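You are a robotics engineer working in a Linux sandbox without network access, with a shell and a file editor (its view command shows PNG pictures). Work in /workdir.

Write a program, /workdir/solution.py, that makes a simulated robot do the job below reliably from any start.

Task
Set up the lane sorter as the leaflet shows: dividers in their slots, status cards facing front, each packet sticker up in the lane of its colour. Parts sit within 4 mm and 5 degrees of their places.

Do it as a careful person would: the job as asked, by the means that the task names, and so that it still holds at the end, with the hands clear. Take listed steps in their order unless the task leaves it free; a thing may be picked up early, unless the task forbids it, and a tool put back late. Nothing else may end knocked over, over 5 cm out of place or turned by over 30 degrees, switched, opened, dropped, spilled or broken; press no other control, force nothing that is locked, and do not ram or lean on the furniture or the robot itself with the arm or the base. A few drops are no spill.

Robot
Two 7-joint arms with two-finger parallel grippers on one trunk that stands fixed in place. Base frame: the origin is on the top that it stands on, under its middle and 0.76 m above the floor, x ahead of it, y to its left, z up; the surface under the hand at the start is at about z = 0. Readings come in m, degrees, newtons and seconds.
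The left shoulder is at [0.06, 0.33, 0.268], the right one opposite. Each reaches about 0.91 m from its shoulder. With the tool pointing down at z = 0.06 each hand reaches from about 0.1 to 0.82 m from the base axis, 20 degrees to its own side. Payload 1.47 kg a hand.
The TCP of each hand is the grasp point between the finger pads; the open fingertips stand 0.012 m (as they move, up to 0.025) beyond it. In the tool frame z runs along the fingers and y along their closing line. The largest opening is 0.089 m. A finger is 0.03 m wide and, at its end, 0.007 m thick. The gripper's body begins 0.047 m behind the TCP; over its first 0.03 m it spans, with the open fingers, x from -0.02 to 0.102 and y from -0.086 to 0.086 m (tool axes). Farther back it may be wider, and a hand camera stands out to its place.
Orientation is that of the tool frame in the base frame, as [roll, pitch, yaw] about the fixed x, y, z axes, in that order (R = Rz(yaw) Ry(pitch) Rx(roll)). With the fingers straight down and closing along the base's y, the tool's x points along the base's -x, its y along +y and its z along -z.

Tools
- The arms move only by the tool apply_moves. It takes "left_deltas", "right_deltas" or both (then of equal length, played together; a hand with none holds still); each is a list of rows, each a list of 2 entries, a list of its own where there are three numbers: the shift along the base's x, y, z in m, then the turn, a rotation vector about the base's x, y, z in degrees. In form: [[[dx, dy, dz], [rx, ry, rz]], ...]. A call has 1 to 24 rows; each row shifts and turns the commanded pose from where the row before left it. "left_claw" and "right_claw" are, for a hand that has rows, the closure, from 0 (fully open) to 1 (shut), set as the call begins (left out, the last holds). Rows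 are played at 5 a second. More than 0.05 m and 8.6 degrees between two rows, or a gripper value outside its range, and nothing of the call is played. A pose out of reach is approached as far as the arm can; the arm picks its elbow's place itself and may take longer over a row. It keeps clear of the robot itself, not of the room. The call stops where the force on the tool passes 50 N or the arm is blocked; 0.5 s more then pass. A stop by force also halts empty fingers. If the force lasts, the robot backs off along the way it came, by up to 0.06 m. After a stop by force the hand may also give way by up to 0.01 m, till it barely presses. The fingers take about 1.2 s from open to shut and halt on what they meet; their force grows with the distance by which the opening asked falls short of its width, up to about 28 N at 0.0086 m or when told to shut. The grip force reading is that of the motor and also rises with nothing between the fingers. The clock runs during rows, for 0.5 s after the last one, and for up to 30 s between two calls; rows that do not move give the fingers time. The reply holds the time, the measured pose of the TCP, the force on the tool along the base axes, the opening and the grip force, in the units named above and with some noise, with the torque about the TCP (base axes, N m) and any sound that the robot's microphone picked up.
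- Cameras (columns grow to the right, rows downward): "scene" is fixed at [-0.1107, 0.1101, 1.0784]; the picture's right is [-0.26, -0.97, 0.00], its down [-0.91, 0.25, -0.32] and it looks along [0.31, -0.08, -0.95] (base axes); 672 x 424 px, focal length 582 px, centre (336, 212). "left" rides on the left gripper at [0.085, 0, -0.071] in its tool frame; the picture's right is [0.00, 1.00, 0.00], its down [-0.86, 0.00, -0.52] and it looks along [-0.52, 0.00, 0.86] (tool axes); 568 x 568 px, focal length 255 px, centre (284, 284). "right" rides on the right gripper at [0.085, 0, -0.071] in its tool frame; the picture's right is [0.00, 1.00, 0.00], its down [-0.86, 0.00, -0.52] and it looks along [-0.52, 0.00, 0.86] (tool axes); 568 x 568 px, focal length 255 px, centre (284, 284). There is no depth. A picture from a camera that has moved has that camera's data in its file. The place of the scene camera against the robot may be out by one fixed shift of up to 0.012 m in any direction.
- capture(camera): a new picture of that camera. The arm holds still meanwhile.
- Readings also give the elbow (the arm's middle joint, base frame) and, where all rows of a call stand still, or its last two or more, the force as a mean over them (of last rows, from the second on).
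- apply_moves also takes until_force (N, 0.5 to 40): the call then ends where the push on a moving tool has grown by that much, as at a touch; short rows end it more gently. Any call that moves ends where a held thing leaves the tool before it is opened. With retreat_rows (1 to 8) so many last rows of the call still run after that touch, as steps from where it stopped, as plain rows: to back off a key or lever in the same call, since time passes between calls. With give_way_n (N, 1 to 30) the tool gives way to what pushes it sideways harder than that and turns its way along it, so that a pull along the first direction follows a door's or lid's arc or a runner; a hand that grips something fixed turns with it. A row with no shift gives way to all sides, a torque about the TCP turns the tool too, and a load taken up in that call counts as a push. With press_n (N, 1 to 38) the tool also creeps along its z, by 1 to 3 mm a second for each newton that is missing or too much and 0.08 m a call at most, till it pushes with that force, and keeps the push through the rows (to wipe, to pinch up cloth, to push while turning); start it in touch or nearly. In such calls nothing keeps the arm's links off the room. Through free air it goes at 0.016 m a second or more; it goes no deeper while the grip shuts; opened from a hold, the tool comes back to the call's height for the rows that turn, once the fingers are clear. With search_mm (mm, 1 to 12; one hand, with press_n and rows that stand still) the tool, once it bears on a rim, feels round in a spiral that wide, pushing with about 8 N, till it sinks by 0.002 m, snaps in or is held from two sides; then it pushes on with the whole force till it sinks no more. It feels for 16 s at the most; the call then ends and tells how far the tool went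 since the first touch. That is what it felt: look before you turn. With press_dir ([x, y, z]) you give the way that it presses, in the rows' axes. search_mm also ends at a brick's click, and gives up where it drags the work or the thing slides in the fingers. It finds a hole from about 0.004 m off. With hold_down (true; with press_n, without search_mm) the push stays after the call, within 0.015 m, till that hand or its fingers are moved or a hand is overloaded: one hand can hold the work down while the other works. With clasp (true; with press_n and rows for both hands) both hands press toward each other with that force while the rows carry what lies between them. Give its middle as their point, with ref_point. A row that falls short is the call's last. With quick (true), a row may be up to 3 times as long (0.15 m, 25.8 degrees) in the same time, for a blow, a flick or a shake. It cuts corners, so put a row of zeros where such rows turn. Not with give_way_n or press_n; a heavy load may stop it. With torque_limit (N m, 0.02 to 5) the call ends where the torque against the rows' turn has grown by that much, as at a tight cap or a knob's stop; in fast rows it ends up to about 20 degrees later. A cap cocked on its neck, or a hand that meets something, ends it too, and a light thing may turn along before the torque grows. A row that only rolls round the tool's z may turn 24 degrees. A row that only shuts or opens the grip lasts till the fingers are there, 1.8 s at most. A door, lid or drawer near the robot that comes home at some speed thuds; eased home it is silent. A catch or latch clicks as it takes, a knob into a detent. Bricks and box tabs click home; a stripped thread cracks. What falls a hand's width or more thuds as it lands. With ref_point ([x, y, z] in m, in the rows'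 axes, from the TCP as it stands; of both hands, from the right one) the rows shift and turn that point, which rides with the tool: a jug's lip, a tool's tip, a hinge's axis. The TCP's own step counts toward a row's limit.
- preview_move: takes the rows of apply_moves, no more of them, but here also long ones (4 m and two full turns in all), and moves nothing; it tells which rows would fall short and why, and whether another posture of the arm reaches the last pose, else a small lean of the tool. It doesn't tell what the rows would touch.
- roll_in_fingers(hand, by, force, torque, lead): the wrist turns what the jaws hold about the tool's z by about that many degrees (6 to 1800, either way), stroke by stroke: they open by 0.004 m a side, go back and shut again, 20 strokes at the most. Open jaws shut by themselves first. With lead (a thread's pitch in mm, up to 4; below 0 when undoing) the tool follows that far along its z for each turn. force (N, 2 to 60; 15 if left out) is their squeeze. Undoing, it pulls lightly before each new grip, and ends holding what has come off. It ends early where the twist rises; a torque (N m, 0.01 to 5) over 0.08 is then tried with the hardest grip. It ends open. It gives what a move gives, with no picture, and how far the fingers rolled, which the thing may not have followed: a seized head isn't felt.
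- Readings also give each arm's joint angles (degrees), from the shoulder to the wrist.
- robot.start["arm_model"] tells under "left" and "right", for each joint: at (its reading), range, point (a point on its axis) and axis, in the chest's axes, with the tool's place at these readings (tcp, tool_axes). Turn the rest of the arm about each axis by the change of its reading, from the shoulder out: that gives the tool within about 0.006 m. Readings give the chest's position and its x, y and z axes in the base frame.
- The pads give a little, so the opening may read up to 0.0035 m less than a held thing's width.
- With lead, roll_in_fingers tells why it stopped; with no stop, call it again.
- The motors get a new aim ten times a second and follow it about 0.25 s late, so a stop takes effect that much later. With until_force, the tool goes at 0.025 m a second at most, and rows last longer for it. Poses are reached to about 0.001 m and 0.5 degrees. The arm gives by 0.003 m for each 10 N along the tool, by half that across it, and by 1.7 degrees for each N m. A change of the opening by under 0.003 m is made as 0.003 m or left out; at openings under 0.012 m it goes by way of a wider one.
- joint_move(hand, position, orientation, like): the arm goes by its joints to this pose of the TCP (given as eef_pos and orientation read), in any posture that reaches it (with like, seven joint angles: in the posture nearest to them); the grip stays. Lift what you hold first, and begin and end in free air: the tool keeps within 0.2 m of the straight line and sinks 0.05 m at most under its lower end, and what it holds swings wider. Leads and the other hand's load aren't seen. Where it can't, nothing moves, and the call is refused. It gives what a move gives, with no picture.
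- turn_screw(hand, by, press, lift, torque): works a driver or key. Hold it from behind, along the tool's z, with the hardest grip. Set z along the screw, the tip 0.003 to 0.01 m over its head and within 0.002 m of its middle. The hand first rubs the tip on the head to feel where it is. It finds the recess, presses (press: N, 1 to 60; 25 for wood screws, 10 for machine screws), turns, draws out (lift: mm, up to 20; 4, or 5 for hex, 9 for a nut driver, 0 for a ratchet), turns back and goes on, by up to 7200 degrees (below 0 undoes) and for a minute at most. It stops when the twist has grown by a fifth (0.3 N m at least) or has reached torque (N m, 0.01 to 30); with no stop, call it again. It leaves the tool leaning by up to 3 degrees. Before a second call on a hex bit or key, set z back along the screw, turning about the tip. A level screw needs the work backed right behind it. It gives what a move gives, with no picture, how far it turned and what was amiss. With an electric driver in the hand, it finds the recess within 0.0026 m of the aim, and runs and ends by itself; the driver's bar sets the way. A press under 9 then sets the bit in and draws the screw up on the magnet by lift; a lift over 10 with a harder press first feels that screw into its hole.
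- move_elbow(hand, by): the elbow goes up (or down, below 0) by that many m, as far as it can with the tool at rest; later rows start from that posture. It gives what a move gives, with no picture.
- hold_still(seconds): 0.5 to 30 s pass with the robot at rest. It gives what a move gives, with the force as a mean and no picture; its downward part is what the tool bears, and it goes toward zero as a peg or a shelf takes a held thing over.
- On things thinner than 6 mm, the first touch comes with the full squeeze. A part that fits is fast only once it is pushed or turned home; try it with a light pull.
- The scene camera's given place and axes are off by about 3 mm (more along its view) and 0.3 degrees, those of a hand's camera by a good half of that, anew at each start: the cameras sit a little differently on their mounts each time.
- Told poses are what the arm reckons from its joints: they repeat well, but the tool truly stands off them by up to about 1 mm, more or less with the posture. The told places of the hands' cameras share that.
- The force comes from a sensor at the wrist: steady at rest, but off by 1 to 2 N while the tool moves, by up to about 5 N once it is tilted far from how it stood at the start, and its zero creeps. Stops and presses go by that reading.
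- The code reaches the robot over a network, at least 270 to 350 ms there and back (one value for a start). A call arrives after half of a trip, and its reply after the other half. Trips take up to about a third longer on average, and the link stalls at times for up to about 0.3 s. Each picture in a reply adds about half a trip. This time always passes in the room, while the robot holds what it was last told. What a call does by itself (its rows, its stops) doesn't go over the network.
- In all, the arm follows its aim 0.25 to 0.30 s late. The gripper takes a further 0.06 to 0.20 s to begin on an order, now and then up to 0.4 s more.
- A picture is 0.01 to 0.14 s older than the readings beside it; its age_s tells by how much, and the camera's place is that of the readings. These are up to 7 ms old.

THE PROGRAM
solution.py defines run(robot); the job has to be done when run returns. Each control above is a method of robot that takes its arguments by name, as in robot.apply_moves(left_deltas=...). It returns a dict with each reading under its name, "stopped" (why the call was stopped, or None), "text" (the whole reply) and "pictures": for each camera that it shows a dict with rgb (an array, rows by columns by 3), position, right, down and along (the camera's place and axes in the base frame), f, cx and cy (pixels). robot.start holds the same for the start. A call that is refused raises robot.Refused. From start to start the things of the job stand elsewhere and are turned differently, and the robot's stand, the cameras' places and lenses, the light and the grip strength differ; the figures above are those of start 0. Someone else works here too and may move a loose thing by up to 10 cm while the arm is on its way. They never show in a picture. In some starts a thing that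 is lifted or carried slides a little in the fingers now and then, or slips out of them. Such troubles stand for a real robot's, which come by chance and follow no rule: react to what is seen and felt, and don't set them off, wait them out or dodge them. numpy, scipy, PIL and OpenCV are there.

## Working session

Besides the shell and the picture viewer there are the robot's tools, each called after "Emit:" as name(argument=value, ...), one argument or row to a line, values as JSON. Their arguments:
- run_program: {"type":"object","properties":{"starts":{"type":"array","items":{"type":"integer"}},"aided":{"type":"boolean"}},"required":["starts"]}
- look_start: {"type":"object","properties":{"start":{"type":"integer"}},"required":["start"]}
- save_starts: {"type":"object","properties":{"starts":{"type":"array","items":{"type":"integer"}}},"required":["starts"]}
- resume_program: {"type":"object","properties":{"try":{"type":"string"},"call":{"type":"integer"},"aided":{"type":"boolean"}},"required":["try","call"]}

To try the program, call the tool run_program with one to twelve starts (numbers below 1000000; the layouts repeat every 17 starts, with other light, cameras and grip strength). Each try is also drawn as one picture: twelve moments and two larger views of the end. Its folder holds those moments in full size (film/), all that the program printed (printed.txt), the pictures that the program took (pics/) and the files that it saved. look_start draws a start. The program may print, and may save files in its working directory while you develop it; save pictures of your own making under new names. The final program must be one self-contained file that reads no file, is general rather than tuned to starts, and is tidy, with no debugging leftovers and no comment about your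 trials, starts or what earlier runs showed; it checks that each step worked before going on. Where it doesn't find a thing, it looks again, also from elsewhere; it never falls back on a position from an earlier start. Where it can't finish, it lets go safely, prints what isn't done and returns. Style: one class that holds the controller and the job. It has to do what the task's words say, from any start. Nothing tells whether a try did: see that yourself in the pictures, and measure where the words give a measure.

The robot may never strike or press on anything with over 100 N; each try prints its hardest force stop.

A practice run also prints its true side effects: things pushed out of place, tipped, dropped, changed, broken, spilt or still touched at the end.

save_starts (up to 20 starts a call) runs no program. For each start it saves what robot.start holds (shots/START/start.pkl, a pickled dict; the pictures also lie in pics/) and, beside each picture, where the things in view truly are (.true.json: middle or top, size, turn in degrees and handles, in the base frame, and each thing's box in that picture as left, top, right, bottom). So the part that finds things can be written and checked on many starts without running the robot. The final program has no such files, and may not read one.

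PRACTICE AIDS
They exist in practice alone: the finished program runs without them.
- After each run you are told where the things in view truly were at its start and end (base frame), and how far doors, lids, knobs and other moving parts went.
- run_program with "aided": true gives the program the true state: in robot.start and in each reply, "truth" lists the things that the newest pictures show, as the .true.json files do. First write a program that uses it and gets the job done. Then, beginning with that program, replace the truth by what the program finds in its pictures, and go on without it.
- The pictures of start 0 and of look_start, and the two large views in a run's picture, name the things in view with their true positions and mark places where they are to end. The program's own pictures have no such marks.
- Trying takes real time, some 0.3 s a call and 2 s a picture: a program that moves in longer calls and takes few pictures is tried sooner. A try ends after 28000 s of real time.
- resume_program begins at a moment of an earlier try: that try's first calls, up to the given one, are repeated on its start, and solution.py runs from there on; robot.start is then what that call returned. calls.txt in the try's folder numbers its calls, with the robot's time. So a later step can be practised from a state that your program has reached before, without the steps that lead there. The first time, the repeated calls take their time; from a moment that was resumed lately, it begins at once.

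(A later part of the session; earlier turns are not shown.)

View /workdir/view/ends060.png

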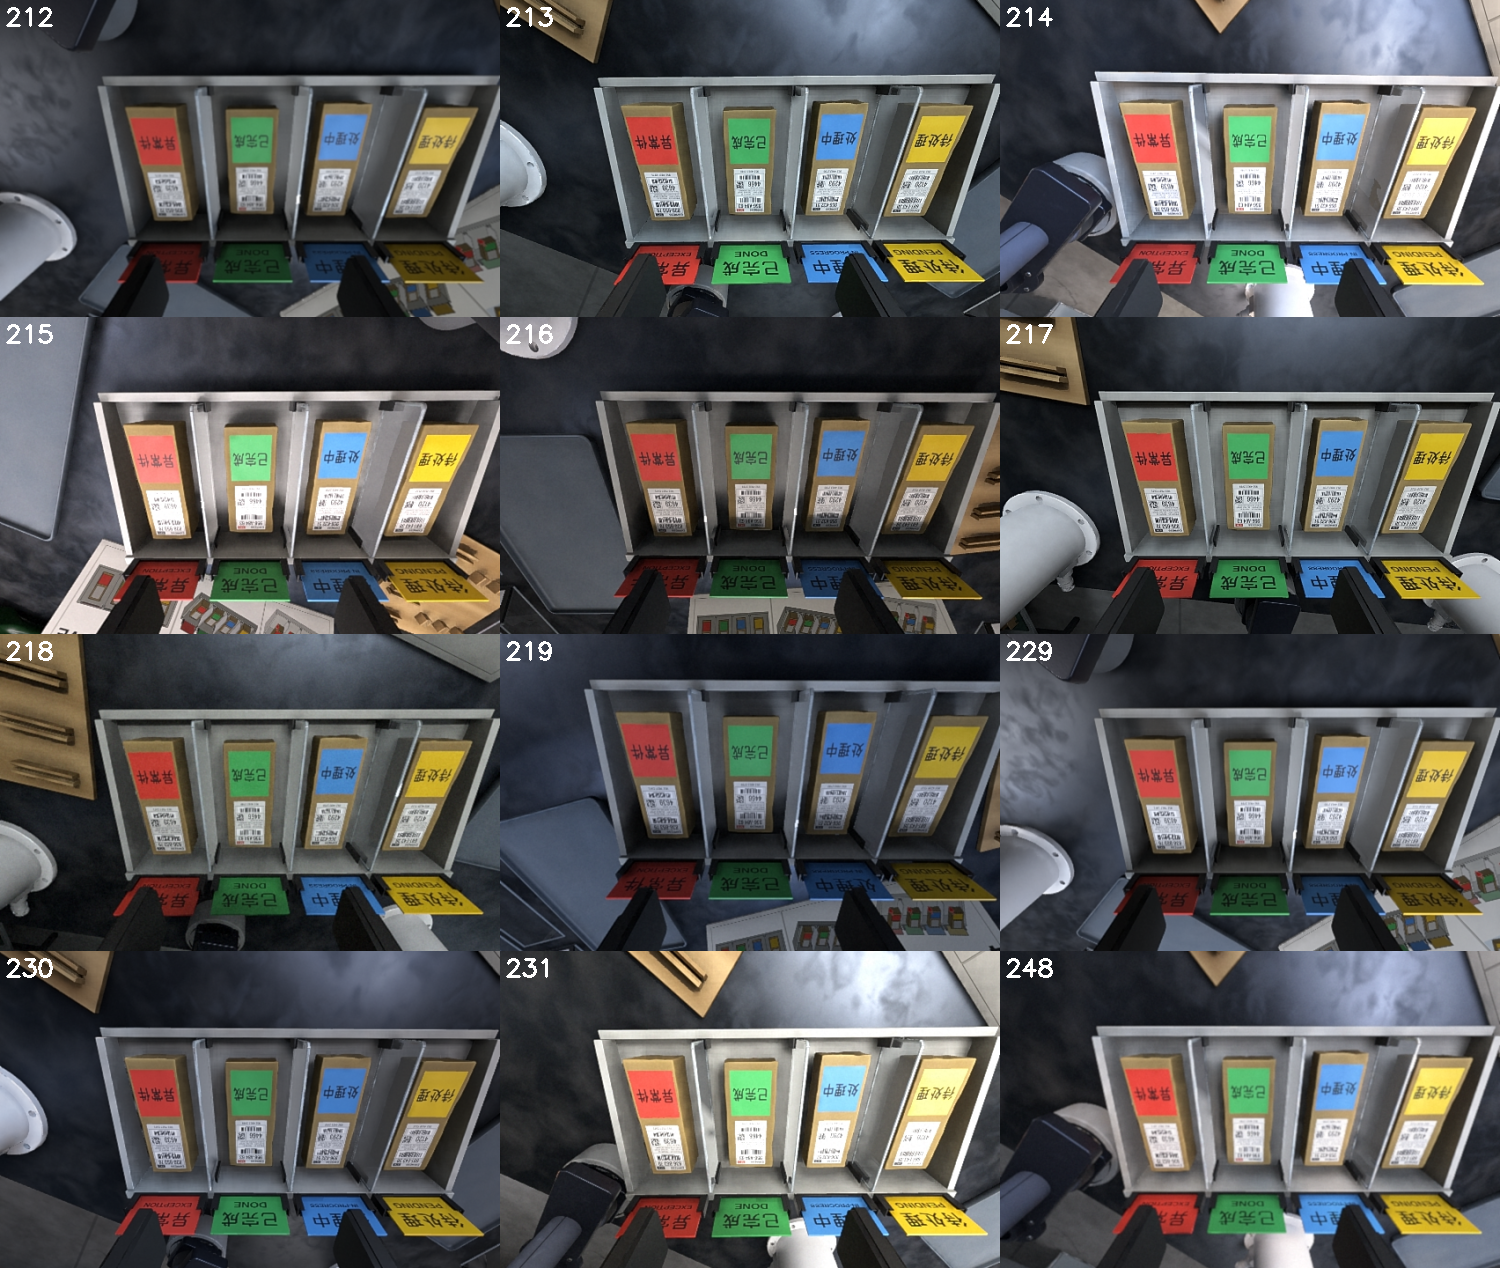

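View /workdir/view/ends059.png

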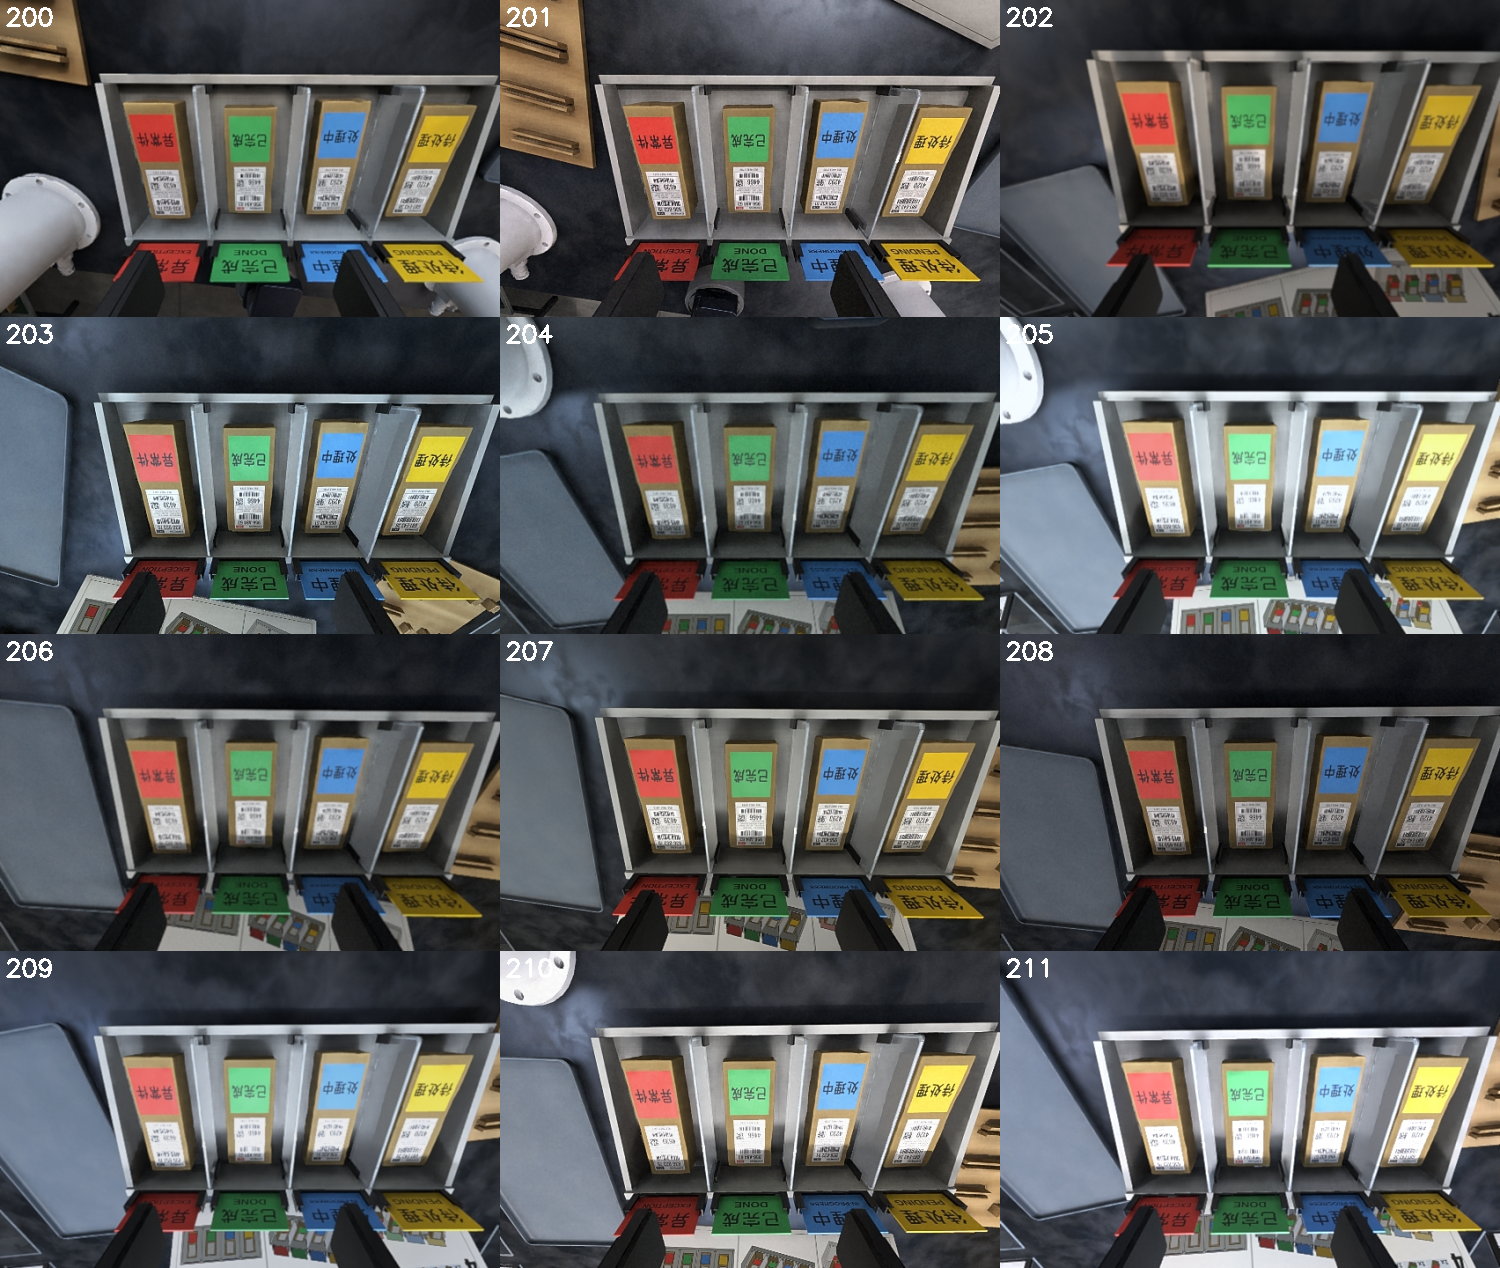

